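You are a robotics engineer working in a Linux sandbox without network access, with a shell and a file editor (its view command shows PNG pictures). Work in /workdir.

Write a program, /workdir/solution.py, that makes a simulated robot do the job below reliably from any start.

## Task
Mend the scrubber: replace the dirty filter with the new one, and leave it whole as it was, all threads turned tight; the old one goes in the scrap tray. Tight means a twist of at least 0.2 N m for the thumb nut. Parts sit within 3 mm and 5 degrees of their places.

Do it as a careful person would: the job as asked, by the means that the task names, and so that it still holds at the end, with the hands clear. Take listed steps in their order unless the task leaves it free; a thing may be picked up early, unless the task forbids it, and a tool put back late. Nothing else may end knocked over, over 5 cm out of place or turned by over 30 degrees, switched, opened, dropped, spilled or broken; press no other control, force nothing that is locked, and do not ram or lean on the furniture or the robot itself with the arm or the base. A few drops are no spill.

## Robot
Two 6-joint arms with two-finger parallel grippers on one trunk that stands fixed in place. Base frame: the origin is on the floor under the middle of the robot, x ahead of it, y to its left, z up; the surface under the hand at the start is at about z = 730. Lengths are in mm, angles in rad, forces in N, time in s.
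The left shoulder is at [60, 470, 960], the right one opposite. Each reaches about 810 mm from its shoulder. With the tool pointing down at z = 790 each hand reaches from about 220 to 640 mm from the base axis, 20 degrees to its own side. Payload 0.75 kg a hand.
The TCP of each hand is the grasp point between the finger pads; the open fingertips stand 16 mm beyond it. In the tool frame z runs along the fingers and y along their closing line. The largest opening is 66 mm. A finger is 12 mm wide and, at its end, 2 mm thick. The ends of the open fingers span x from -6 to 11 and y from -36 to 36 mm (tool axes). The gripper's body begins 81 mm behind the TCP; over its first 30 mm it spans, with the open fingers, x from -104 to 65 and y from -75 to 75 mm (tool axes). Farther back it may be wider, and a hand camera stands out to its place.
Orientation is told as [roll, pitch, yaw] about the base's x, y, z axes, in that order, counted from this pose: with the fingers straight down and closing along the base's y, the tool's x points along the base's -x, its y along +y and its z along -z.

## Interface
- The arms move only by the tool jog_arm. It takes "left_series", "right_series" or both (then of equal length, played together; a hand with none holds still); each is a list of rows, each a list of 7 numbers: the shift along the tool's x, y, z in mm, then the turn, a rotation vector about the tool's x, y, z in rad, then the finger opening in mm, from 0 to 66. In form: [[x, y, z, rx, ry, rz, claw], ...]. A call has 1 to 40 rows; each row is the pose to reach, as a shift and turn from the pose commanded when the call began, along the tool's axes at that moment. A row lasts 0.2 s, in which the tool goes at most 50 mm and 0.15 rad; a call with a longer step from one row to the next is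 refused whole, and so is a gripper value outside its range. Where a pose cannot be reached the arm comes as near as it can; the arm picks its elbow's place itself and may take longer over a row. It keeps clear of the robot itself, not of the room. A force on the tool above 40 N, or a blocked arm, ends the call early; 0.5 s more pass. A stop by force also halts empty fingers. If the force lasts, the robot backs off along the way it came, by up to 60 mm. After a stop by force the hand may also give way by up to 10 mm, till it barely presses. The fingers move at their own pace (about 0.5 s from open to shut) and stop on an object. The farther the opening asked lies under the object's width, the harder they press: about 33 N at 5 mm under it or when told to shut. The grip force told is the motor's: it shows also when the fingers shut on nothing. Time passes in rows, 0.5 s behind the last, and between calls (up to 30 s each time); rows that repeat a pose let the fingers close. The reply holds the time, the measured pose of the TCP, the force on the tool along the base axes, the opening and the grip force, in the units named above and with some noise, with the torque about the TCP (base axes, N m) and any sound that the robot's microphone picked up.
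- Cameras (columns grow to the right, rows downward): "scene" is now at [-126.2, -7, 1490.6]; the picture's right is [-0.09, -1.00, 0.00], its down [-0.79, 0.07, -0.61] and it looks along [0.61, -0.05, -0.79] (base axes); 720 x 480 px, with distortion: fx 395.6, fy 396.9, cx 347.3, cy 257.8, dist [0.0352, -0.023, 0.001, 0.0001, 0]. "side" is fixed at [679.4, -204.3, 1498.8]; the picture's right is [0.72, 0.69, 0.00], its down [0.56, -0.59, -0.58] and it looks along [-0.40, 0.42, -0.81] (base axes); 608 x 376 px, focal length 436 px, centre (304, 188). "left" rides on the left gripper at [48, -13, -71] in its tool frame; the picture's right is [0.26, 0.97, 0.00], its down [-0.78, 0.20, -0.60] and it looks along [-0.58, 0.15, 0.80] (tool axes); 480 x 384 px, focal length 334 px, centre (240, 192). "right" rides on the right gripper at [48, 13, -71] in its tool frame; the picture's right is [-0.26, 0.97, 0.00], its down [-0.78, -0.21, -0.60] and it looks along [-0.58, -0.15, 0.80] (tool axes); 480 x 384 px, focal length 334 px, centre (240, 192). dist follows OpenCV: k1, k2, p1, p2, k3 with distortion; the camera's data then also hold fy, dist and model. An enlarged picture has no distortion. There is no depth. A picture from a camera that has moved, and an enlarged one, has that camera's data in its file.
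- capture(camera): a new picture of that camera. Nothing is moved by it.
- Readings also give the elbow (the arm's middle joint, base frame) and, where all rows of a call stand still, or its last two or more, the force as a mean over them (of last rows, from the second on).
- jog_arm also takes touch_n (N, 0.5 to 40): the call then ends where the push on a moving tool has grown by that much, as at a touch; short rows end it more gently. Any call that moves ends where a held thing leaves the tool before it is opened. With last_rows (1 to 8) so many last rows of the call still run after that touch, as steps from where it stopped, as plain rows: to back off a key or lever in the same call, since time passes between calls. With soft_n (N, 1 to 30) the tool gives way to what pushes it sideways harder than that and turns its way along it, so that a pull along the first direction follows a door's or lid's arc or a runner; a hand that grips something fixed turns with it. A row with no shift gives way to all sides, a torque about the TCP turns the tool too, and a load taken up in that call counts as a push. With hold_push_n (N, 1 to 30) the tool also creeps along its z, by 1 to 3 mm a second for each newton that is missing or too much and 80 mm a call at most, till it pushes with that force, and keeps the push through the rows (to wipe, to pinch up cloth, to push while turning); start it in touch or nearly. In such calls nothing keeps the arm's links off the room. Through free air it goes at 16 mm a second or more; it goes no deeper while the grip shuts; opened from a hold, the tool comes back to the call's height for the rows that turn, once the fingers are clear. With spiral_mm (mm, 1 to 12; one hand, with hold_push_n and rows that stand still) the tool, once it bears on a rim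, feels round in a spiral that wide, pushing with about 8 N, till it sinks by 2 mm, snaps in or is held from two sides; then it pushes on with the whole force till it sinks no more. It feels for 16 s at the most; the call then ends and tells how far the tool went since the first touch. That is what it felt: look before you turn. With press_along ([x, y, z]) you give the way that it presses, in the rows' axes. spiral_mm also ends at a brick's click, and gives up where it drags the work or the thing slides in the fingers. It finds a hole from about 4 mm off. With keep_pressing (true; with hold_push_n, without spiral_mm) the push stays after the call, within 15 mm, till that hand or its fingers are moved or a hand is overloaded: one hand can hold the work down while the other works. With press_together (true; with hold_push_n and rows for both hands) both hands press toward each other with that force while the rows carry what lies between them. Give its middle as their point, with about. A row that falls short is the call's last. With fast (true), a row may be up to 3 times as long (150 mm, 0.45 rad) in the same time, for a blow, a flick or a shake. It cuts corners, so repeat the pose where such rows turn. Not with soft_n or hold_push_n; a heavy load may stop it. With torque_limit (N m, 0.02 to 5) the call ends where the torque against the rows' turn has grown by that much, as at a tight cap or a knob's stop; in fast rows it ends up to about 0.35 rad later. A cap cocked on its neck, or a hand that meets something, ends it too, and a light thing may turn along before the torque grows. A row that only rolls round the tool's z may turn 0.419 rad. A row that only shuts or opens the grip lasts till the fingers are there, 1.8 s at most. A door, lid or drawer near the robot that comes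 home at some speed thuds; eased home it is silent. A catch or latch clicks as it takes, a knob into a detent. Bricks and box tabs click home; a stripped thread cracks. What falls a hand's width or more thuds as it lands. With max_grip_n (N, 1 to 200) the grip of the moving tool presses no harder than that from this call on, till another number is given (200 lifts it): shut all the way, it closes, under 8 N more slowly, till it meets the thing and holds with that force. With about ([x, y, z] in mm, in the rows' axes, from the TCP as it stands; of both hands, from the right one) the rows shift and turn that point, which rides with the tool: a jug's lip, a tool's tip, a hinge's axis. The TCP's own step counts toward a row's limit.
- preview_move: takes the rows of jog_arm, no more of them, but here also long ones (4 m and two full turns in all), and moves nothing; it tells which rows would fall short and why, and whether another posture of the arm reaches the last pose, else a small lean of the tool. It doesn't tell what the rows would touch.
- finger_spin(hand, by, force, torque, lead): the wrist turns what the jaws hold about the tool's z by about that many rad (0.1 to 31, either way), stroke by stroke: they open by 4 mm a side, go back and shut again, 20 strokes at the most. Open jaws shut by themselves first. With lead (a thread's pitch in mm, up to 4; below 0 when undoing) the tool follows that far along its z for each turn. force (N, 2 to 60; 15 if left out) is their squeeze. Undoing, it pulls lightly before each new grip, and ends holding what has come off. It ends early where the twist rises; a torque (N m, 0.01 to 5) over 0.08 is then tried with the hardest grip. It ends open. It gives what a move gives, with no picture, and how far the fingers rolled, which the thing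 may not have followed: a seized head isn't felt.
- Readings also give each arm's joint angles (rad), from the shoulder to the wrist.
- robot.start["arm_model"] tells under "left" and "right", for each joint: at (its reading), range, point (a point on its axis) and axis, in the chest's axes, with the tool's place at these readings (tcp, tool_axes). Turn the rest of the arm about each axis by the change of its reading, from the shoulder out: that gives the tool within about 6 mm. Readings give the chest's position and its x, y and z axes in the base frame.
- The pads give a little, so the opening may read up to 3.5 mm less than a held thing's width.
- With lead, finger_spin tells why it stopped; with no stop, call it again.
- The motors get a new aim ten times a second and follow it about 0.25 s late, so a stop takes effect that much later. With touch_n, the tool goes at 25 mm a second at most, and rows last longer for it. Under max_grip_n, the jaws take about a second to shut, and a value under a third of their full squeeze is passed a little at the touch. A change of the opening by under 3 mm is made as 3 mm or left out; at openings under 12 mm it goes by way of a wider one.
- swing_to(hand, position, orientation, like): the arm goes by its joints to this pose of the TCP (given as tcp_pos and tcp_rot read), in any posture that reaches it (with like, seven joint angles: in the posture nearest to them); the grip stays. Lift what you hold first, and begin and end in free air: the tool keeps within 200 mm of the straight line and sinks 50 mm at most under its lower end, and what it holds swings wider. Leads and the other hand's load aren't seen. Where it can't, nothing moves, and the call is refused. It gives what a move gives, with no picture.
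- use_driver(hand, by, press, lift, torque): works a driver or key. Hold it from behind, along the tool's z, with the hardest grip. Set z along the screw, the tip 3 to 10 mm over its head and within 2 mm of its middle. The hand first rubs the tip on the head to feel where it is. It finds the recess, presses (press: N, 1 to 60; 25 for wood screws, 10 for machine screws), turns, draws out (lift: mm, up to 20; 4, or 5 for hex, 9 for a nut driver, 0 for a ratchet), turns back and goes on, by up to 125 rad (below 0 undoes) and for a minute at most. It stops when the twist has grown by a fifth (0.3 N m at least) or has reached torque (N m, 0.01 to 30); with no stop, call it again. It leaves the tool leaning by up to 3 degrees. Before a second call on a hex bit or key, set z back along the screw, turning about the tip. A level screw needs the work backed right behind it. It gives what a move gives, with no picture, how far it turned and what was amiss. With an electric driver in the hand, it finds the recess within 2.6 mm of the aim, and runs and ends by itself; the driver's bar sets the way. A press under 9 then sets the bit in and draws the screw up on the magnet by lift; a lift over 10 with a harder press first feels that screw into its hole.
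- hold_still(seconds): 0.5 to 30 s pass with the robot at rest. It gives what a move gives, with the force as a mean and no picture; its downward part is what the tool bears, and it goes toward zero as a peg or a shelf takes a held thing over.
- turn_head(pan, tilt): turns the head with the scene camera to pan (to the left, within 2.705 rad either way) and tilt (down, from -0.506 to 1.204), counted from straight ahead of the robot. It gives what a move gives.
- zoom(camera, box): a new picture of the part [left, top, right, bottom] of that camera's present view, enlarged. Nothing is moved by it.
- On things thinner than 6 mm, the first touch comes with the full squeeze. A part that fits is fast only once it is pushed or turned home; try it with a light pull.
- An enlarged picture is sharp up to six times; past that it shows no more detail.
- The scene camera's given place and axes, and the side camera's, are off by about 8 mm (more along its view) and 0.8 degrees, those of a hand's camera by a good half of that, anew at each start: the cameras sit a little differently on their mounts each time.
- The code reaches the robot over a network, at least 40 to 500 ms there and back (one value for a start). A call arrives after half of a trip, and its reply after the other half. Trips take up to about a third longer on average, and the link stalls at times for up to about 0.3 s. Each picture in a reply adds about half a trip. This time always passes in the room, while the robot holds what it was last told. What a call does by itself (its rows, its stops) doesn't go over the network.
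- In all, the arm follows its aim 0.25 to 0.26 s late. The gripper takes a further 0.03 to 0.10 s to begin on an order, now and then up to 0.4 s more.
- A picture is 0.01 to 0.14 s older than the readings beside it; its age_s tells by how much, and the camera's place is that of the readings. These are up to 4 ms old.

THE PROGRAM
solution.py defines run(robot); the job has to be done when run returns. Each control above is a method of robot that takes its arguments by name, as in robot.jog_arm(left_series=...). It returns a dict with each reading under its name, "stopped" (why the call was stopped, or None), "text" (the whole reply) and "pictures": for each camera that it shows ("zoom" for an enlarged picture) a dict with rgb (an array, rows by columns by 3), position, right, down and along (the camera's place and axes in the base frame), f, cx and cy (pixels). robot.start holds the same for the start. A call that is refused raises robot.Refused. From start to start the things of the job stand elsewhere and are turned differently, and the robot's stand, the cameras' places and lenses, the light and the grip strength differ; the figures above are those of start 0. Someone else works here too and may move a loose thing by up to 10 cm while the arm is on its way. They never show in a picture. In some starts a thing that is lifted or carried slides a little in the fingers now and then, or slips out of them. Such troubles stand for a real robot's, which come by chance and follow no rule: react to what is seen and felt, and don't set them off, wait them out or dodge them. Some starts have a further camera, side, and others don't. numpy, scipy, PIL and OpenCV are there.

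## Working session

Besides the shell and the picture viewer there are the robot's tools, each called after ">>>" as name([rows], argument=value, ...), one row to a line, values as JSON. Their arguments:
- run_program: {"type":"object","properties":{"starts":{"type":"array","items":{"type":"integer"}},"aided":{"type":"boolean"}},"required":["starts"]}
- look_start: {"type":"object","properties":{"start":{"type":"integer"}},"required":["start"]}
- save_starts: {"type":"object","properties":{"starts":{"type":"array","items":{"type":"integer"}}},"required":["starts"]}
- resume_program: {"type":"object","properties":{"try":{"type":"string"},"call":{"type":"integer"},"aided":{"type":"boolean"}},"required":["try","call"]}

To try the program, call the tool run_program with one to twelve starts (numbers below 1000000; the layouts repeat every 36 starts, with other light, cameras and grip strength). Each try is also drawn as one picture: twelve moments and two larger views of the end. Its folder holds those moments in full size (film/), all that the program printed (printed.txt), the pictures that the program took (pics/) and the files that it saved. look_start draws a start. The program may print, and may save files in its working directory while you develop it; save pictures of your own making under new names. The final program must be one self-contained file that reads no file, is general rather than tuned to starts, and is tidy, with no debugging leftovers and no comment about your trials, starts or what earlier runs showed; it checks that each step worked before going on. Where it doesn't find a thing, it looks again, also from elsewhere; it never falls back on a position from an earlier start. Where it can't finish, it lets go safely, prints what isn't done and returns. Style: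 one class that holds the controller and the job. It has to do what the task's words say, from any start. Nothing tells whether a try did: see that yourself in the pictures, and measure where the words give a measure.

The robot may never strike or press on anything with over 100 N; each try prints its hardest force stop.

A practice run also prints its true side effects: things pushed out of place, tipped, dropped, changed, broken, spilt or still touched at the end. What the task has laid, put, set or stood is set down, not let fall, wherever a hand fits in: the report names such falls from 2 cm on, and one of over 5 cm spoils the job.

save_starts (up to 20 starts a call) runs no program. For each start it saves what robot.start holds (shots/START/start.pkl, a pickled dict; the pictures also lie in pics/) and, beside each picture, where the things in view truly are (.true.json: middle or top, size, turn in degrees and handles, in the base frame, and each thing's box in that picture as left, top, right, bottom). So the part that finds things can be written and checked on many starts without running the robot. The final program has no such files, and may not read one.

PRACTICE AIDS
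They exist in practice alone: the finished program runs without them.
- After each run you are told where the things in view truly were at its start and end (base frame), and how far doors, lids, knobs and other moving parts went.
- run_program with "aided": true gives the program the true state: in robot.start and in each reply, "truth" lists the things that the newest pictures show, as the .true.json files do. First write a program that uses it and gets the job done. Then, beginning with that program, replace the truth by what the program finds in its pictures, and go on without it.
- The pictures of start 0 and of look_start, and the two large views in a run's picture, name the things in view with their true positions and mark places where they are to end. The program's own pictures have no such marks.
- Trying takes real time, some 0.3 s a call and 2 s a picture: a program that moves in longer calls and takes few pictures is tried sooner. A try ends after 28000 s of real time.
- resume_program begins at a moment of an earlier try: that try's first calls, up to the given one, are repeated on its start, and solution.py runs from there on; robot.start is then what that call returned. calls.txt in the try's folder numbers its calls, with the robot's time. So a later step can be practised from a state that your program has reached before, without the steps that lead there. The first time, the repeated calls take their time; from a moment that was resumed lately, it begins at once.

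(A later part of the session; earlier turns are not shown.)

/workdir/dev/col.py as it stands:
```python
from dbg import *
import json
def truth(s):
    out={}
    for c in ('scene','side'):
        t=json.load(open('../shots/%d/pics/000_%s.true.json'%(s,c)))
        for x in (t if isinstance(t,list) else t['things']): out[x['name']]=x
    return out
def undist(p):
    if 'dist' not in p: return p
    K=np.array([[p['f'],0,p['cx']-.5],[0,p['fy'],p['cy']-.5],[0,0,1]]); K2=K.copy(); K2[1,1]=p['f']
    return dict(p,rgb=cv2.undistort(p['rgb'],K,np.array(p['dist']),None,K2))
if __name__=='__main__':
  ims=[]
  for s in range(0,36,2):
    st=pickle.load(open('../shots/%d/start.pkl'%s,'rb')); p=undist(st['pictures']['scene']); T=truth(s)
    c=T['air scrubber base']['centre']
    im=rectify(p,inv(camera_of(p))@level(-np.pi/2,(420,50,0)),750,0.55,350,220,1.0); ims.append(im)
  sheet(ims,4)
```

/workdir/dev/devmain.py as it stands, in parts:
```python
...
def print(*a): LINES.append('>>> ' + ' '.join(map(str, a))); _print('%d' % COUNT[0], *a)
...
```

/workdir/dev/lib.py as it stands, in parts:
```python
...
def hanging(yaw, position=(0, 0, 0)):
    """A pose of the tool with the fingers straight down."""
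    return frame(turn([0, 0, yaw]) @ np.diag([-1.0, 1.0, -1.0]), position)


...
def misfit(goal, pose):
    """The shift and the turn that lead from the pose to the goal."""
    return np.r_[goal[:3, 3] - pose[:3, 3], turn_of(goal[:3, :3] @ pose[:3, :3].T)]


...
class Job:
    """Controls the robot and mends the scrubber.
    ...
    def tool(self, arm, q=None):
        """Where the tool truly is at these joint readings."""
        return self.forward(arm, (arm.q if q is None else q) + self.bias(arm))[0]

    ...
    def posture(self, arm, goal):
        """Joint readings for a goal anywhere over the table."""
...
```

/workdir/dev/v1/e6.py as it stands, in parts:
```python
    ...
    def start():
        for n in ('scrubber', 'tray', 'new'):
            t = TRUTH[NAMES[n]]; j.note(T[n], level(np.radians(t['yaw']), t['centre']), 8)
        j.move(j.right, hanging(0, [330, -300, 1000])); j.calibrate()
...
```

>>> run_program(starts=[36,39,43,63], aided=true)

```text
start 36: the program ran to its end; ended at 924 s after 448 calls; force stops 1, the hardest at 41 N; side effects: none; picture: runs/013_start36/film.png
truly, at the start (base frame, mm): filter middle [361.0, -36.0, 748.0], turned -140.0 degrees; carbon cartridge middle [380.0, 85.0, 796.0], turned -90.0 degrees; scrubber fan middle [380.0, 85.0, 815.0], turned -90.0 degrees; thumb nut middle [380.0, 121.0, 829.0], turned -90.0 degrees; thumb nut middle [380.0, 49.0, 829.0], turned -90.0 degrees; dirty filter middle [380.0, 85.0, 776.0], turned -90.0 degrees; scrap top [400.0, 250.0, 743.0], turned -90.0 degrees; air scrubber base middle [380.0, 85.0, 785.0], turned -90.0 degrees; pump spray bottle middle [290.0, 367.0, 785.0], turned -90.0 degrees; scrap tray middle [400.0, 250.0, 751.0], turned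 -90.0 degrees; round dusting brush middle [502.0, -215.0, 773.0], turned -90.0 degrees; air scrubber project board middle [445.0, 85.0, 737.0], turned -90.0 degrees; cleaning caddy middle [325.0, -271.0, 747.0], turned -90.0 degrees; bed adhesive stick middle [290.0, 433.0, 773.0], turned -90.0 degrees; adhesive cap middle [222.0, 365.0, 742.0], turned -90.0 degrees; scrubber leaflet middle [624.0, 85.0, 872.0], turned -90.0 degrees
truly, at the end (base frame, mm): filter middle [379.0, 84.0, 776.0], turned -90.0 degrees; carbon cartridge middle [380.0, 84.0, 796.0], turned -90.0 degrees; scrubber fan middle [380.0, 84.0, 815.0], turned -90.0 degrees; thumb nut middle [380.0, 121.0, 829.0], turned -46.0 degrees; thumb nut middle [392.0, 50.0, 831.0], turned 87.0 degrees; dirty filter middle [412.0, 241.0, 752.0], turned 1.0 degrees; scrap top [400.0, 250.0, 743.0], turned -90.0 degrees; pump spray bottle middle [290.0, 367.0, 785.0], turned -90.0 degrees; bed adhesive stick middle [290.0, 433.0, 773.0], turned -90.0 degrees; adhesive cap middle [222.0, 365.0, 742.0], turned -90.0 degrees; spray cap middle [222.0, 425.0, 743.0], turned -90.0 degrees; cleaning caddy middle [325.0, -271.0, 747.0], turned -90.0 degrees; switch lead plug middle [276.0, -497.0, 735.0], turned 180.0 degrees; scrap tray middle [400.0, 250.0, 751.0], turned -90.0 degrees; motor lead plug middle [388.0, -457.0, 735.0], turned -90.0 degrees; yellow cloth middle [429.0, 465.0, 756.0], its own corners [[440.0, 469.0, 735.0], [531.0, 411.0, 772.0], [492.0, 428.0, 764.0], [356.0, 507.0, 731.0]], 22% lying open
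386 Trying again: the right nut is not on its stud.
395 Trying again: the right nut is no longer where it was.
404 Trying again: the right nut is no longer where it was.
413 Trying again: the right nut is no longer where it was.
423 Trying again: the left hand was stopped.
427 Trying again: the right nut is no longer where it was.
436 Trying again: the right nut is no longer where it was.
445 Trying again: the right nut is no longer where it was.
448 Stopped because it went wrong too often. Not done: tighten the right nut; check the work.
448 t 924.3 cpu 42

start 39: the program ran to its end; ended at 372 s after 158 calls; force stops 0; side effects: none; picture: runs/013_start39/film.png
truly, at the start (base frame, mm): filter middle [490.0, -89.0, 748.0], turned 74.0 degrees; carbon cartridge middle [430.0, 35.0, 796.0], turned -90.0 degrees; scrubber fan middle [430.0, 35.0, 815.0], turned -90.0 degrees; thumb nut middle [430.0, 71.0, 829.0], turned -90.0 degrees; thumb nut middle [430.0, -1.0, 829.0], turned -90.0 degrees; dirty filter middle [430.0, 35.0, 776.0], turned -90.0 degrees; scrap top [450.0, 200.0, 743.0], turned -90.0 degrees; pump spray bottle middle [340.0, 317.0, 785.0], turned -90.0 degrees; air scrubber base middle [430.0, 35.0, 785.0], turned -90.0 degrees; scrap tray middle [450.0, 200.0, 751.0], turned -90.0 degrees; bed adhesive stick middle [340.0, 383.0, 773.0], turned -90.0 degrees; adhesive cap middle [272.0, 315.0, 742.0], turned -90.0 degrees; air scrubber project board middle [495.0, 35.0, 737.0], turned -90.0 degrees; spray cap middle [272.0, 375.0, 743.0], turned -90.0 degrees; round dusting brush middle [552.0, -265.0, 773.0], turned -90.0 degrees; cleaning caddy middle [375.0, -321.0, 747.0], turned -90.0 degrees
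truly, at the end (base frame, mm): filter middle [490.0, -89.0, 748.0], turned 74.0 degrees; carbon cartridge middle [412.0, 14.0, 801.0], turned -43.0 degrees; scrubber fan middle [412.0, 16.0, 820.0], turned -43.0 degrees; thumb nut middle [296.0, 66.0, 745.0], turned 103.0 degrees; thumb nut middle [437.0, -8.0, 838.0], turned 177.0 degrees; dirty filter middle [411.0, 13.0, 781.0], turned -43.0 degrees; scrap top [450.0, 200.0, 743.0], turned -90.0 degrees; pump spray bottle middle [340.0, 317.0, 785.0], turned -90.0 degrees; bed adhesive stick middle [340.0, 383.0, 773.0], turned -90.0 degrees; spray cap middle [272.0, 375.0, 743.0], turned -90.0 degrees; adhesive cap middle [272.0, 315.0, 742.0], turned -90.0 degrees; cleaning caddy middle [375.0, -321.0, 747.0], turned -90.0 degrees; yellow cloth middle [479.0, 415.0, 756.0], its own corners [[490.0, 419.0, 735.0], [581.0, 361.0, 772.0], [542.0, 378.0, 764.0], [406.0, 457.0, 731.0]], 22% lying open; switch lead plug middle [326.0, -547.0, 735.0], turned 180.0 degrees; fan lead plug middle [238.0, -539.0, 735.0], turned 180.0 degrees; motor lead plug middle [438.0, -507.0, 735.0], turned -90.0 degrees
88 Trying again: the right nut is not on its stud.
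98 Trying again: the right nut is no longer where it was.
107 Trying again: the right nut is no longer where it was.
117 Trying again: the right nut is no longer where it was.
127 Trying again: the right nut is no longer where it was.
136 Trying again: the right nut is no longer where it was.
146 Trying again: the right nut is no longer where it was.
155 Trying again: the right nut is no longer where it was.
158 Stopped because it went wrong too often. Not done: take off the right nut; take off the fan; take off the cartridge; lay the dirty filter in the scrap tray; fit the new filter; fit the cartridge; fit the fan; tighten the left nut; tighten the right nut; check the work.
158 t 371.8 cpu 25

start 43: the program ran to its end; ended at 405 s after 156 calls; force stops 1, the hardest at 52 N; side effects: none; picture: runs/013_start43/film.png
truly, at the start (base frame, mm): filter middle [530.0, -10.0, 748.0], turned 97.0 degrees; carbon cartridge middle [430.0, 35.0, 796.0], turned -90.0 degrees; scrubber fan middle [430.0, 35.0, 815.0], turned -90.0 degrees; thumb nut middle [430.0, 71.0, 829.0], turned -90.0 degrees; thumb nut middle [430.0, -1.0, 829.0], turned -90.0 degrees; dirty filter middle [430.0, 35.0, 776.0], turned -90.0 degrees; scrap top [450.0, 200.0, 743.0], turned -90.0 degrees; air scrubber base middle [430.0, 35.0, 785.0], turned -90.0 degrees; pump spray bottle middle [340.0, 317.0, 785.0], turned -90.0 degrees; cleaning caddy middle [375.0, -321.0, 747.0], turned -90.0 degrees; air scrubber project board middle [495.0, 35.0, 737.0], turned -90.0 degrees; round dusting brush middle [552.0, -265.0, 773.0], turned -90.0 degrees; bed adhesive stick middle [340.0, 383.0, 773.0], turned -90.0 degrees; adhesive cap middle [272.0, 315.0, 742.0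], turned -90.0 degrees; scrap tray middle [450.0, 200.0, 751.0], turned -90.0 degrees; spray cap middle [272.0, 375.0, 743.0], turned -90.0 degrees
truly, at the end (base frame, mm): filter middle [535.0, -8.0, 748.0], turned 103.0 degrees; carbon cartridge middle [411.0, 18.0, 800.0], turned -4.0 degrees; scrubber fan middle [409.0, 20.0, 819.0], turned -4.0 degrees; thumb nut middle [297.0, 68.0, 745.0], turned 152.0 degrees; thumb nut middle [446.0, 19.0, 836.0], turned 46.0 degrees; dirty filter middle [411.0, 15.0, 780.0], turned -4.0 degrees; scrap top [450.0, 200.0, 743.0], turned -90.0 degrees; pump spray bottle middle [340.0, 317.0, 785.0], turned -90.0 degrees; bed adhesive stick middle [340.0, 383.0, 773.0], turned -90.0 degrees; spray cap middle [272.0, 375.0, 743.0], turned -90.0 degrees; adhesive cap middle [272.0, 315.0, 742.0], turned -90.0 degrees; cleaning caddy middle [375.0, -321.0, 747.0], turned -90.0 degrees; yellow cloth middle [479.0, 415.0, 756.0], its own corners [[490.0, 419.0, 735.0], [581.0, 361.0, 772.0], [542.0, 378.0, 764.0], [406.0, 457.0, 731.0]], 22% lying open; switch lead plug middle [326.0, -547.0, 735.0], turned 180.0 degrees; fan lead plug middle [238.0, -539.0, 735.0], turned 180.0 degrees; motor lead plug middle [438.0, -507.0, 735.0], turned -90.0 degrees
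91 Trying again: the right nut is not on its stud.
99 Trying again: the right nut is no longer where it was.
109 Trying again: the right nut is no longer where it was.
118 Trying again: the right nut is no longer where it was.
127 Trying again: the right nut is no longer where it was.
137 Trying again: the right nut is no longer where it was.
148 Trying again: the right hand was stopped.
153 Trying again: the right nut is no longer where it was.
156 Stopped because it went wrong too often. Not done: take off the right nut; take off the fan; take off the cartridge; lay the dirty filter in the scrap tray; fit the new filter; fit the cartridge; fit the fan; tighten the left nut; tighten the right nut; check the work.
156 t 404.9 cpu 17

start 63: the program ran to its end; ended at 414 s after 154 calls; force stops 0; side effects: none; picture: runs/013_start63/film.png
truly, at the start (base frame, mm): filter middle [361.0, -173.0, 748.0], turned -10.0 degrees; carbon cartridge middle [430.0, 35.0, 796.0], turned -90.0 degrees; scrubber fan middle [430.0, 35.0, 815.0], turned -90.0 degrees; thumb nut middle [430.0, 71.0, 829.0], turned -90.0 degrees; thumb nut middle [430.0, -1.0, 829.0], turned -90.0 degrees; dirty filter middle [430.0, 35.0, 776.0], turned -90.0 degrees; scrap top [434.0, 164.0, 743.0], turned 93.0 degrees; air scrubber base middle [430.0, 35.0, 785.0], turned -90.0 degrees; pump spray bottle middle [340.0, 317.0, 785.0], turned -90.0 degrees; air scrubber project board middle [495.0, 35.0, 737.0], turned -90.0 degrees; cleaning caddy middle [375.0, -321.0, 747.0], turned -90.0 degrees; round dusting brush middle [552.0, -265.0, 773.0], turned -90.0 degrees; scrap tray middle [434.0, 164.0, 751.0], turned 93.0 degrees; adhesive cap middle [272.0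, 315.0, 742.0], turned -90.0 degrees; bed adhesive stick middle [340.0, 383.0, 773.0], turned -90.0 degrees; spray cap middle [272.0, 375.0, 743.0], turned -90.0 degrees
truly, at the end (base frame, mm): filter middle [361.0, -173.0, 748.0], turned -10.0 degrees; carbon cartridge middle [422.0, 27.0, 802.0], turned -78.0 degrees; scrubber fan middle [422.0, 27.0, 821.0], turned -78.0 degrees; thumb nut middle [296.0, 67.0, 745.0], turned 153.0 degrees; thumb nut middle [430.0, -7.0, 837.0], turned -178.0 degrees; dirty filter middle [423.0, 28.0, 782.0], turned -78.0 degrees; scrap top [434.0, 164.0, 743.0], turned 93.0 degrees; pump spray bottle middle [340.0, 317.0, 785.0], turned -90.0 degrees; bed adhesive stick middle [340.0, 383.0, 773.0], turned -90.0 degrees; spray cap middle [272.0, 375.0, 743.0], turned -90.0 degrees; adhesive cap middle [272.0, 315.0, 742.0], turned -90.0 degrees; cleaning caddy middle [375.0, -321.0, 747.0], turned -90.0 degrees; yellow cloth middle [479.0, 415.0, 756.0], its own corners [[490.0, 419.0, 735.0], [581.0, 361.0, 772.0], [542.0, 378.0, 764.0], [405.0, 457.0, 731.0]], 22% lying open; fan lead plug middle [238.0, -539.0, 735.0], turned -180.0 degrees; switch lead plug middle [326.0, -547.0, 735.0], turned -180.0 degrees; motor lead plug middle [282.0, -563.0, 735.0], turned -180.0 degrees
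86 Trying again: the right nut is not on its stud.
96 Trying again: the right nut is no longer where it was.
106 Trying again: the right nut is no longer where it was.
115 Trying again: the right nut is no longer where it was.
124 Trying again: the right nut is no longer where it was.
133 Trying again: the right nut is no longer where it was.
142 Trying again: the right nut is no longer where it was.
151 Trying again: the right nut is no longer where it was.
154 Stopped because it went wrong too often. Not done: take off the right nut; take off the fan; take off the cartridge; lay the dirty filter in the scrap tray; fit the new filter; fit the cartridge; fit the fan; tighten the left nut; tighten the right nut; check the work.
154 t 414.2 cpu 25
```

```bash
cd /workdir/runs; head -32 013_start39/trace.txt | cut -c1-190; echo ...; awk '/===== 2 /,/>>>/' 013_start39/trace.txt | cut -c1-190
```

```text
0 t0    TRUE base 430,35,785,-90,0; tray 450,200,751,-90,0; fan 430,35,815,-90,0; cart 430,35,796,-90,0; old 430,35,776,-90,0; new 490,-89,748,74,0; nut 430,71,829,-90,0 430,-1,829,-90,0
0 t0 ===== 0 find the scrubber
5 t7 spots scrubber 0.30 [444.2  42.8 740.6] y91 t0.0; 0.07 [624.  -72.3 739.3] y90 t0.0
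7 t13 sight left True #2 0.78 [  9.2 -17.8   0.1  -1.3  -0.9  -2.7] s1 [438.8  42.4 739. ] -89.7 [ -9   2  -3 -28  -2  30]
9 t17 sight left True #3 0.76 [-0.8 -0.4 -0.1 -0.2  0.1 -0.1] s0 [439.6  42.3 739.1] -89.9 [-10   4  -6 -27  -2  26]
11 t21 sight left True #4 0.71 [ 0.   0.2 -0.   0.3 -0.1  0. ] s1 [438.5  42.2 739. ] -89.5 [ -8   5  -7 -27   0  34]
14 t29 sight right True #5 0.76 [ 3.3  0.4 -2.7  3.5 -0.7  1. ] s6 [429.6  34.4 738.7] -90.6 [-26   4 -13  55  37  14]
16 t32 sight right True #6 0.77 [ 0.  -0.6 -1.1 -0.6 -0.1  0.1] s3 [430.2  35.1 738.7] -90.7 [-23   3 -13  48  37  21]
17 t37 ===== 1 take off the left nut
19 t44 settle 1 True [-0.8  0.7 -0.3  0.3 -0.   0.2]
20 t44 sight left True #7 0.69 [ 0.1 -0.5  0.4 -0.  -0.1 -0.2] s1 [429.8  35.1 739. ] -90.6 [ 11   5  -7 -27   1  36]
22 t47 settle 2 True [ 0.3 -0.2  1.9 -0.   0.  -0.2]
23 t51    TRUE nut 430,71,830,-136,0
23 t51 roll J7 2.735 gap 24.6 33.6 F [2.0, -0.3, 11.2] M -0.04 [430.3  71.5 843.3]
25 t55 rise 0.04 exp 0.87 #8 0.56 [ 0.2 -0.6 -0.8  0.2  0.   0. ]
26 t57 settle 1 True [0.2 0.5 1.5 0.2 0.1 0.4]
27 t60    TRUE nut 429,71,831,179,0
27 t60 roll J7 2.740 gap 24.6 33.4 F [2.8, -1.6, 1.1] M -0.03 [429.9  71.  845.1]
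29 t64 rise 0.78 exp 1.33 #9 0.55 [-0.  -0.3 -0.6 -0.   0.1 -0. ]
30 t68    TRUE nut 429,71,832,132,0
30 t68 roll J7 2.725 gap 24.6 33.2 F [-1.6, 2.7, 1.1] M -0.01 [430.   71.1 847.3]
32 t72 rise 1.85 exp 1.93 #10 0.55 [-0.2 -0.3 -0.1  0.  -0.  -0. ]
33 t76    TRUE nut 429,71,833,84,0
33 t76 roll J7 2.725 gap 24.6 32.8 F [-3.3, 1.9, -0.1] M -0.03 [429.7  71.5 848.5]
35 t80 rise 2.97 exp 2.75 #11 0.56 [ 0.  -0.2  0.2  0.1  0.1 -0. ]
36 t84    TRUE nut 430,71,834,37,0
36 t84 roll J7 2.726 gap 24.3 33.4 F [5.4, -2.6, -0.4] M -0.05 [431.   70.4 851. ]
38 t88 rise 3.71 exp 3.73 #12 0.54 [ 0.4 -0.2 -0.  -0.1  0.1 -0. ]
40 t91 settle 2 True [-0.3 -0.8  0.4  0.3  0.3  0.3]
41 t95    TRUE nut 430,71,835,-8,0
41 t95 roll J7 2.737 gap 24.3 33.2 F [0.2, -0.5, 5.5] M -0.06 [430.6  72.  848.7]
43 t99 rise 4.73 exp 4.60 #13 0.55 [-0.3 -0.2  0.1  0.   0.1  0. ]
...
68 t144 ===== 2 take off the right nut
72 t156 settle 3 True [-0.1  0.3 -2.1  1.6  1.4  0.2]
73 t156 sight left True #25 0.73 [ 0.   0.7 -0.3  0.   0.1  0. ] s1 [430.   34.6 739.5] -90.4 [ 13   5  -8 -27   2  40]
74 t158 settle 1 True [ 0.7 -0.2 -1.9  1.4  1.1  0. ]
75 t162    TRUE nut 431,-2,831,-136,1
75 t162 roll J7 2.739 gap 24.6 33.3 F [-6.5, 8.4, 0.1] M -0.02 [430.1  -0.6 847.1]
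77 t166 rise 0.52 exp 0.87 #26 0.52 [ 0.3 -0.4 -0.4  0.  -0.1  0. ]
84 t174 settle 7 True [-0.5  1.2 -0.9  2.1  1.7  0.3]
85 t178    TRUE base 408,14,792,-43,6; fan 406,17,821,-42,6; cart 408,15,802,-43,6; old 409,13,783,-43,6; nut 431,-6,841,177,6
85 t178 roll J7 2.741 gap 24.6 33.5 F [1.6, -2.1, 0.1] M -0.05 [430.6  -7.  858. ]
86 t182    TRUE base 411,13,790,-43,5; fan 412,16,820,-43,5; cart 412,14,801,-43,5; old 411,13,781,-43,5; nut 437,-8,838,177,5
87 t182 rise None exp 1.57 #27 0.23 [ 1.7 -0.1 -2.8  0.   0.1  0. ]
88 t182 rise None exp 1.57 #28 0.25 [ 1.9 -0.1 -2.9 -0.   0.1  0. ]
>>> Trying again: the right nut is not on its stud.
90 t186 ===== 2 take off the right nut
92 t192 spots right nut 0.31 [516.8  -8.3 739.5] y-90 t0.0; 0.04 [462.2  52.6 739.5] y-90 t0.0; 0.03 [436.3  28.7 739.5] y-90 t0.0
94 t197 look right right nut False #32 0.21 [  7.8 -35.9  -2.2   0.3   0.4   0. ] [516.8  -8.3 739.5] y-90 t0.0
95 t197 look right right nut True #33 0.68 [ -9.2  23.7  22.6 -43.3   0.1  -0. ] [540.6   0.7 762.1] y-90 t43.3
95 t197 plan right nut left 0.6 [ 9.5  0.  18.7] [540.6   0.7 762.1] y144 t43.3
98 t210 look left right nut False #34 0.13 [16.7 23.   0.2 -0.2  0.  -0. ] [540.6   0.7 762.1] y144 t43.3
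>>> Trying again: the right nut is no longer where it was.
100 t212 ===== 2 take off the right nut
102 t218 spots right nut 0.31 [516.9  -7.9 739.5] y90 t0.0; 0.04 [461.9  52.2 739.5] y90 t0.0; 0.04 [436.8  30.1 739.9] y90 t0.0
104 t224 look right right nut False #38 0.22 [-7.7 35.5 -4.1 -0.3 -0.8 -0. ] [516.9  -7.9 739.5] y90 t0.0
105 t224 look right right nut True #39 0.30 [ -7.5 -29.9  30.   21.8  -3.3  -0.1] [546.8 -15.6 769.4] y90 t22.1
105 t224 plan right nut right 0.6 [ 9.5  0.  18.7] [546.8 -15.6 769.4] y-138 t22.1
107 t233 look right right nut False #40 0.16 [ 31.1 -11.8   2.8   0.1   0.2  -0. ] [546.8 -15.6 769.4] y-138 t22.1
>>> Trying again: the right nut is no longer where it was.
109 t237 ===== 2 take off the right nut
111 t242 spots right nut 0.32 [516.9  -8.6 739.5] y-90 t0.0; 0.05 [455.2  57.7 739.2] y-90 t0.0; 0.03 [436.8  30.1 739.9] y-90 t0.0
113 t248 look right right nut False #44 0.12 [ 11.5 -24.6  -3.5  -0.1   0.    0. ] [516.9  -8.6 739.5] y-90 t0.0
114 t248 look right right nut True #45 0.67 [-15.4  20.9  24.5 -42.8  -0.1  -0. ] [537.9   6.6 764. ] y-90 t42.8
114 t248 plan right nut left 0.6 [ 9.5  0.  18.7] [537.9   6.6 764. ] y143 t42.8
117 t260 look left right nut False #46 0.14 [11.6 26.   1.2 -0.4  0.3 -0. ] [537.9   6.6 764. ] y143 t42.8
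>>> Trying again: the right nut is no longer where it was.
119 t264 ===== 2 take off the right nut
121 t269 spots right nut 0.30 [516.8  -8.1 739.5] y90 t0.0; 0.04 [452.4  59.5 739.5] y90 t0.0; 0.03 [432.2  32.2 739.6] y90 t0.0
123 t275 look right right nut False #50 0.14 [-11.7  24.4  -4.7  -0.4  -0.1   0. ] [516.8  -8.1 739.5] y90 t0.0
124 t275 look right right nut True #51 0.68 [ 13.4 -23.4  23.2  43.7  -0.    0. ] [540.3   5.1 762.7] y90 t43.7
124 t275 plan right nut left 0.6 [ 9.5  0.  18.7] [540.3   5.1 762.7] y144 t43.7
127 t288 look left right nut False #52 0.18 [33.4 10.5 -1.4  0.3  0.  -0. ] [540.3   5.1 762.7] y144 t43.7
>>> Trying again: the right nut is no longer where it was.
129 t291 ===== 2 take off the right nut
131 t297 spots right nut 0.31 [516.8  -8.4 739.5] y90 t0.0; 0.04 [455.1  57.6 739.3] y90 t0.0; 0.03 [436.8  30.2 739.9] y90 t0.0
133 t302 look right right nut False #56 0.16 [-10.7  24.7  -4.5  -0.5  -0.3  -0. ] [516.8  -8.4 739.5] y90 t0.0
134 t302 look right right nut True #57 0.68 [  2.4 -27.3  18.7  43.2   0.    0. ] [544.1  -6.2 758.2] y90 t43.2
134 t302 plan right nut right 0.6 [ 9.5  0.  18.7] [544.1  -6.2 758.2] y180 t43.2
136 t311 look right right nut False #58 0.04 [-14.5 -16.4   5.7   0.    0.1   0. ] [544.1  -6.2 758.2] y180 t43.2
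>>> Trying again: the right nut is no longer where it was.
138 t315 ===== 2 take off the right nut
140 t321 spots right nut 0.33 [516.9  -8.7 739.5] y-90 t0.0; 0.05 [455.2  57.7 739.2] y-90 t0.0; 0.03 [436.3  28.8 739.5] y-90 t0.0
142 t326 look right right nut False #62 0.16 [ 11.8 -25.2  -2.9   0.1   0.   -0. ] [516.9  -8.7 739.5] y-90 t0.0
143 t326 look right right nut True #63 0.68 [-12.5  23.3  22.9 -43.6  -0.1   0. ] [540.3   3.7 762.4] y-90 t43.6
143 t326 plan right nut left 0.6 [ 9.5  0.  18.7] [540.3   3.7 762.4] y144 t43.6
146 t339 look left right nut False #64 0.09 [15.6 25.1 -0.6  0.2 -0.3  0. ] [540.3   3.7 762.4] y144 t43.6
>>> Trying again: the right nut is no longer where it was.
148 t343 ===== 2 take off the right nut
150 t348 spots right nut 0.31 [516.9  -8.2 739.5] y90 t0.0; 0.04 [462.6  52.5 739.5] y90 t0.0; 0.03 [436.9  30.2 739.9] y90 t0.0
152 t354 look right right nut False #68 0.13 [-12.   25.1  -3.4  -0.1  -0.2   0. ] [516.9  -8.2 739.5] y90 t0.0
153 t354 look right right nut True #69 0.67 [ -4.9 -28.8  18.   44.4   0.1   0. ] [545.6 -13.3 757.5] y90 t44.4
153 t354 plan right nut right 0.6 [ 9.5  0.  18.7] [545.6 -13.3 757.5] y180 t44.4
155 t362 look right right nut False #70 0.05 [-12.5 -16.2   6.5   0.    0.    0. ] [545.6 -13.3 757.5] y180 t44.4
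>>> Trying again: the right nut is no longer where it was.
```

```bash
cd /workdir/dev; cat > t6.py <<'EOF'
from col import *
import lib
lib.camera_mount=lambda p,told,g: told
for s in (3,7,27,9):
  st=pickle.load(open('../shots/%d/start.pkl'%s,'rb')); j=Job(SimpleNamespace(start=st)); a=j.left
  if s==3: print(a.points,a.axes,a.limits,a.at,a.straight,a.home)
  for b in (0.28,0.2,0.12,0.05):
    lib.BEND=b; out=[]
    for p in ((430,-1,846),(430,-1,853),(480,49,846),(430,35,790)):
        g=hanging(0,p); q=j.posture(a,g); out.append(np.degrees(np.linalg.norm(misfit(g,j.tool(a,q))[3:])))
    print(s,b,np.array(out),q)
EOF
python t6.py; cd ../runs; awk '/===== 10 /,/>>>/' 013_start36/trace.txt | cut -c1-190 | head -70
```

```text
[[  60.1  470.1  911.6]
 [  60.1  470.1  959.7]
 [ 122.6  395.2 1249.6]
 [ 250.   242.3 1268.9]
 [ 313.7  165.8 1278.6]
 [ 312.9  166.9 1173.9]] [[ 0.    0.   -1.  ]
 [ 0.77  0.64  0.  ]
 [ 0.77  0.64  0.  ]
 [-0.64  0.76 -0.1 ]
 [ 0.77  0.64  0.  ]
 [ 0.01 -0.01  1.  ]] [[-3.05  3.05]
 [-1.82  1.22]
 [ 0.03  3.11]
 [-3.05  3.05]
 [-1.83  2.2 ]
 [-3.05  3.05]] [ 0.88  0.13  1.35 -0.    1.68  0.87] 0.19592748149569728 [[  -1.      0.     -0.01  312.2 ]
 [   0.      1.      0.01  167.8 ]
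 [   0.01    0.01   -1.   1078.9 ]
 [   0.      0.      0.      1.  ]]
3 0.28 [1.48 1.78 0.27 0.  ] [0.87 0.99 0.87 0.   1.28 0.87]
3 0.2 [10.6   0.95  0.    0.  ] [0.87 0.99 0.87 0.   1.28 0.87]
3 0.12 [0.5  0.63 0.   0.  ] [0.87 0.99 0.87 0.   1.28 0.87]
3 0.05 [0.5  0.63 0.   0.  ] [0.87 0.99 0.87 0.   1.28 0.87]
7 0.28 [1.49 1.79 0.29 0.  ] [0.87 0.99 0.87 0.   1.28 0.86]
7 0.2 [10.23  0.96  0.    0.  ] [0.87 0.99 0.87 0.   1.28 0.86]
7 0.12 [0.52 8.76 0.   0.  ] [0.87 0.99 0.87 0.   1.28 0.86]
7 0.05 [0.52 0.64 0.   0.  ] [0.87 0.99 0.87 0.   1.28 0.86]
27 0.28 [1.47 1.76 0.25 0.  ] [0.87 0.99 0.87 0.   1.28 0.87]
27 0.2 [10.25  0.93  0.    0.  ] [0.87 0.99 0.87 0.   1.28 0.87]
27 0.12 [0.49 0.62 0.   0.  ] [0.87 0.99 0.87 0.   1.28 0.87]
27 0.05 [0.49 0.62 0.   0.  ] [0.87 0.99 0.87 0.   1.28 0.87]
9 0.28 [1.43 1.73 0.22 0.  ] [0.87 0.99 0.87 0.   1.28 0.86]
9 0.2 [0.6  0.89 0.   0.  ] [0.87 0.99 0.87 0.   1.28 0.86]
9 0.12 [ 0.46 10.03  0.    0.  ] [0.87 0.99 0.87 0.   1.28 0.86]
9 0.05 [0.46 0.58 0.   0.  ] [0.87 0.99 0.87 0.   1.28 0.86]
362 t715 ===== 10 tighten the right nut
362 t715 plan right nut left 0 [ 0.4  0.  21.8] [286.7 119.8 738.6] y-45 t0.0
364 t720 look left right nut True #128 0.76 [ 2.3 -0.3 -3.  -0.4  0.2 -0. ] [288.2 117.9 735.7] y-45 t0.0
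365 t723 settle 1 True [ 0.7 -0.6  2.3 -0.  -0.1 -0.2]
366 t723 look left right nut True #129 0.50 [-1.   0.3  1.7 -0.2 -0.1 -0. ] [287.6 118.8 737.4] y-45 t0.0
367 t725 move  [289.6 119.1 760.7] [-1.7 -0.5 -1.5 -0.2 -0.1 -0.3] [0.1, -0.3, 2.0]
368 t727 settle 1 True [ 0.8 -0.3  0.  -0.4 -0.2  0. ]
369 t728 roll J7 0.265 gap 24.4 33.3 F [-0.7, 2.4, 1.9] M 0.05 [285.9 119.6 759.1]
370 t729    TRUE nut 289,115,761,163,0
370 t729 move  [285.9 119.1 774.7] [ 0.   0.6 -0.6  0.2  0.1  0.2] [1.5, -3.4, -4.0]
371 t729 hold right nut True #130 0.47 [-0.2 -0.3  0.8 -0.  -0.7  0. ] [ 2.4  0.3  0.9 -0.3 -1.5  0.2]
372 t736    TRUE nut 381,50,865,-50,1
373 t738    TRUE nut 380,44,848,-50,0
374 t739    TRUE nut 380,47,846,-50,1
374 t739 settle 2 True [ 0.7 -0.1 -0.1 -0.1 -0.2 -0.1]
375 t739 hold right nut True #131 0.57 [-0.1  0.  -0.2  0.   0.6  0. ] [ 2.3  0.3  0.7 -0.2 -0.9  0.2]
375 t739 sight left True #132 0.68 [-0.9 -0.1 -0.3 -0.1 -0.  -0.3] s2 [376.7  88.1 740.8] -90.7 [ 22  -2  -1 -61  18 -60]
377 t742    TRUE nut 381,47,844,-51,1
378 t743    TRUE nut 379,49,844,-51,1
379 t745    TRUE nut 380,47,844,-50,1
380 t746 settle 5 True [ 0.1  0.5  0.8 -0.1  0.1  0. ]
381 t748 STOP stopped in row 8 (left hand): the force on the tool changed by as much as was asked; the commanded pose now li
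381 t748    TRUE nut 380,47,838,-51,0
381 t748 move press [376.9  49.4 851.7] [ 0.1  0.9 -4.7  0.2  0.3  0.4] [-0.4, 0.2, 3.1]
382 t748 hold right nut True #133 0.58 [-0.2 -0.   0.4  0.   0.1  0. ] [ 2.1  0.3  1.1 -0.2 -0.8  0.2]
382 t748 sight left True #134 0.68 [-0.3  0.1  0.2 -0.  -0.  -0. ] s0 [376.8  88.3 740.7] -90.7 [ 22  -2  -1 -61  18 -60]
383 t752    TRUE nut 379,46,838,-5,0
383 t752 roll J7 -2.737 gap 24.7 14.6 F [-1.9, 2.7, 0.4] M 0.01 [375.9  49.2 851.9]
384 t756    TRUE nut 389,54,832,72,31
385 t756 rise None exp 5.63 #135 0.26 [ 0.4  1.2 -3.6 -0.2  0.  -0. ]
386 t756 rise None exp 5.63 #136 0.25 [ 0.2  1.3 -2.4 -0.2  0.1  0. ]
>>> Trying again: the right nut is not on its stud.
388 t761 ===== 10 tighten the right nut
390 t766 spots right nut 0.31 [456.7 129.9 740.7] y-91 t0.0; 0.17 [467.6  58.9 740.6] y-91 t0.0; 0.05 [431.   48.5 740.9] y-91 t0.0; 0.03 [427.9 109.8 740.8] y-91 t0.0
392 t771 look left right nut False #141 0.22 [-10.8 -38.3  -2.4   0.1  -0.2   0. ] [456.7 129.9 740.7] y-91 t0.0
393 t771 look left right nut True #142 0.77 [ 11.8  43.   16.6 -52.5  -0.5   0. ] [499.6 117.5 757.3] y-91 t52.5
393 t771 plan right nut left 0.6 [ 9.5  0.  18.7] [499.6 117.5 757.3] y180 t52.5
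395 t780 look left right nut False #143 0.12 [34.  20.2  1.2 -0.1  1.  -0. ] [499.6 117.5 757.3] y180 t52.5
>>> Trying again: the right nut is no longer where it was.
397 t785 ===== 10 tighten the right nut
399 t791 spots right nut 0.32 [456.7 129.9 740.7] y-91 t0.0; 0.17 [467.6  58.9 740.6] y-91 t0.0; 0.05 [430.9  48.5 740.9] y-91 t0.0; 0.03 [422.4 126.6 740.7] y-91 t0.0
401 t795 look left right nut False #148 0.25 [-10.5 -38.4  -3.7   0.2  -0.6   0. ] [456.7 129.9 740.7] y-91 t0.0
402 t795 look left right nut True #149 0.77 [  6.5  41.2  18.7 -53.3  -0.6  -0. ] [497.8 122.8 759.4] y-91 t53.3
402 t795 plan right nut left 0.6 [ 9.5  0.  18.7] [497.8 122.8 759.4] y180 t53.3
404 t805 look left right nut False #150 0.12 [32.1 20.1  2.2 -0.3  0.4 -0. ] [497.8 122.8 759.4] y180 t53.3
>>> Trying again: the right nut is no longer where it was.
406 t809 ===== 10 tighten the right nut
408 t815 spots right nut 0.32 [456.7 129.8 740.7] y-91 t0.0; 0.16 [472.1  55.9 740.8] y-91 t0.0; 0.05 [430.9  48.5 740.9] y-91 t0.0; 0.04 [460.6 128.7 740.2] y-91 t0.0
410 t820 look left right nut False #155 0.25 [-10.9 -38.8  -1.7  -0.1  -0.3   0. ] [456.7 129.8 740.7] y-91 t0.0
411 t820 look left right nut True #156 0.75 [  0.6  42.   17.5 -53.   -0.9  -0. ] [498.7 128.8 758.2] y-91 t53.0
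411 t820 plan right nut left 0.6 [ 9.5  0.  18.7] [498.7 128.8 758.2] y180 t53.0
413 t830 look left right nut False #157 0.11 [32.5 22.4  0.9 -0.1  0.8  0. ] [498.7 128.8 758.2] y180 t53.0
>>> Trying again: the right nut is no longer where it was.
415 t834 ===== 10 tighten the right nut
417 t840 spots right nut 0.31 [456.7 129.8 740.7] y-91 t0.0; 0.17 [472.1  55.9 740.8] y-91 t0.0; 0.04 [460.7 128.7 740.2] y-91 t0.0; 0.04 [430.9  48.5 740.9] y-91 t0.0
419 t845 look left right nut False #162 0.25 [-10.8 -38.2  -2.8   0.3   0.1  -0. ] [456.7 129.8 740.7] y-91 t0.0
420 t845 look left right nut True #163 0.30 [ -9.1 -38.3   0.5   1.1  -7.5  -0. ] [418.5 139.4 741.2] y-91 t7.5
420 t845 plan right nut left 0.15 [ 2.8  0.  21.6] [418.5 139.4 741.2] y-1 t7.5
421 t852    TRUE nut 391,51,831,86,17
422 t852 look left right nut True #164 0.33 [-7.1  0.7 -3.1  0.5 -0.1  0. ] [411.5 139.8 737.9] y-1 t7.0
423 t854 STOP stopped in row 6 (left hand): the force on the tool passed its limit at 41 N (the readings are from after the 
423 t854    TRUE base 387,84,790,-90,8; fan 391,84,819,-90,8; cart 388,84,801,-90,8; new 385,84,781,-90,8; nut 393,120,834,-46,8 404,50,834,87,24
>>> Trying again: the left hand was stopped.
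425 t858 ===== 10 tighten the right nut
425 t858 plan right nut left 0 [ 0.4  0.  21.8] [411.5 139.8 737.9] y-136 t7.0
427 t865 look left right nut False #165 0.23 [-1.   0.6  1.8 -0.3 -0.5 -0. ] [411.5 139.8 737.9] y-136 t7.0
>>> Trying again: the right nut is no longer where it was.
429 t870 ===== 10 tighten the right nut
431 t875 spots right nut 0.32 [456.4 129.4 740.7] y-91 t0.0; 0.28 [474.5  49.4 740.7] y-91 t0.0; 0.05 [428.4  46.6 740.8] y-91 t0.0; 0.03 [434.7 119.2 741.2] y-91 t0.0
433 t879 look left right nut False #170 0.23 [-10.7 -37.8  -3.8   0.3  -0.3  -0. ] [456.4 129.4 740.7] y-91 t0.0
```

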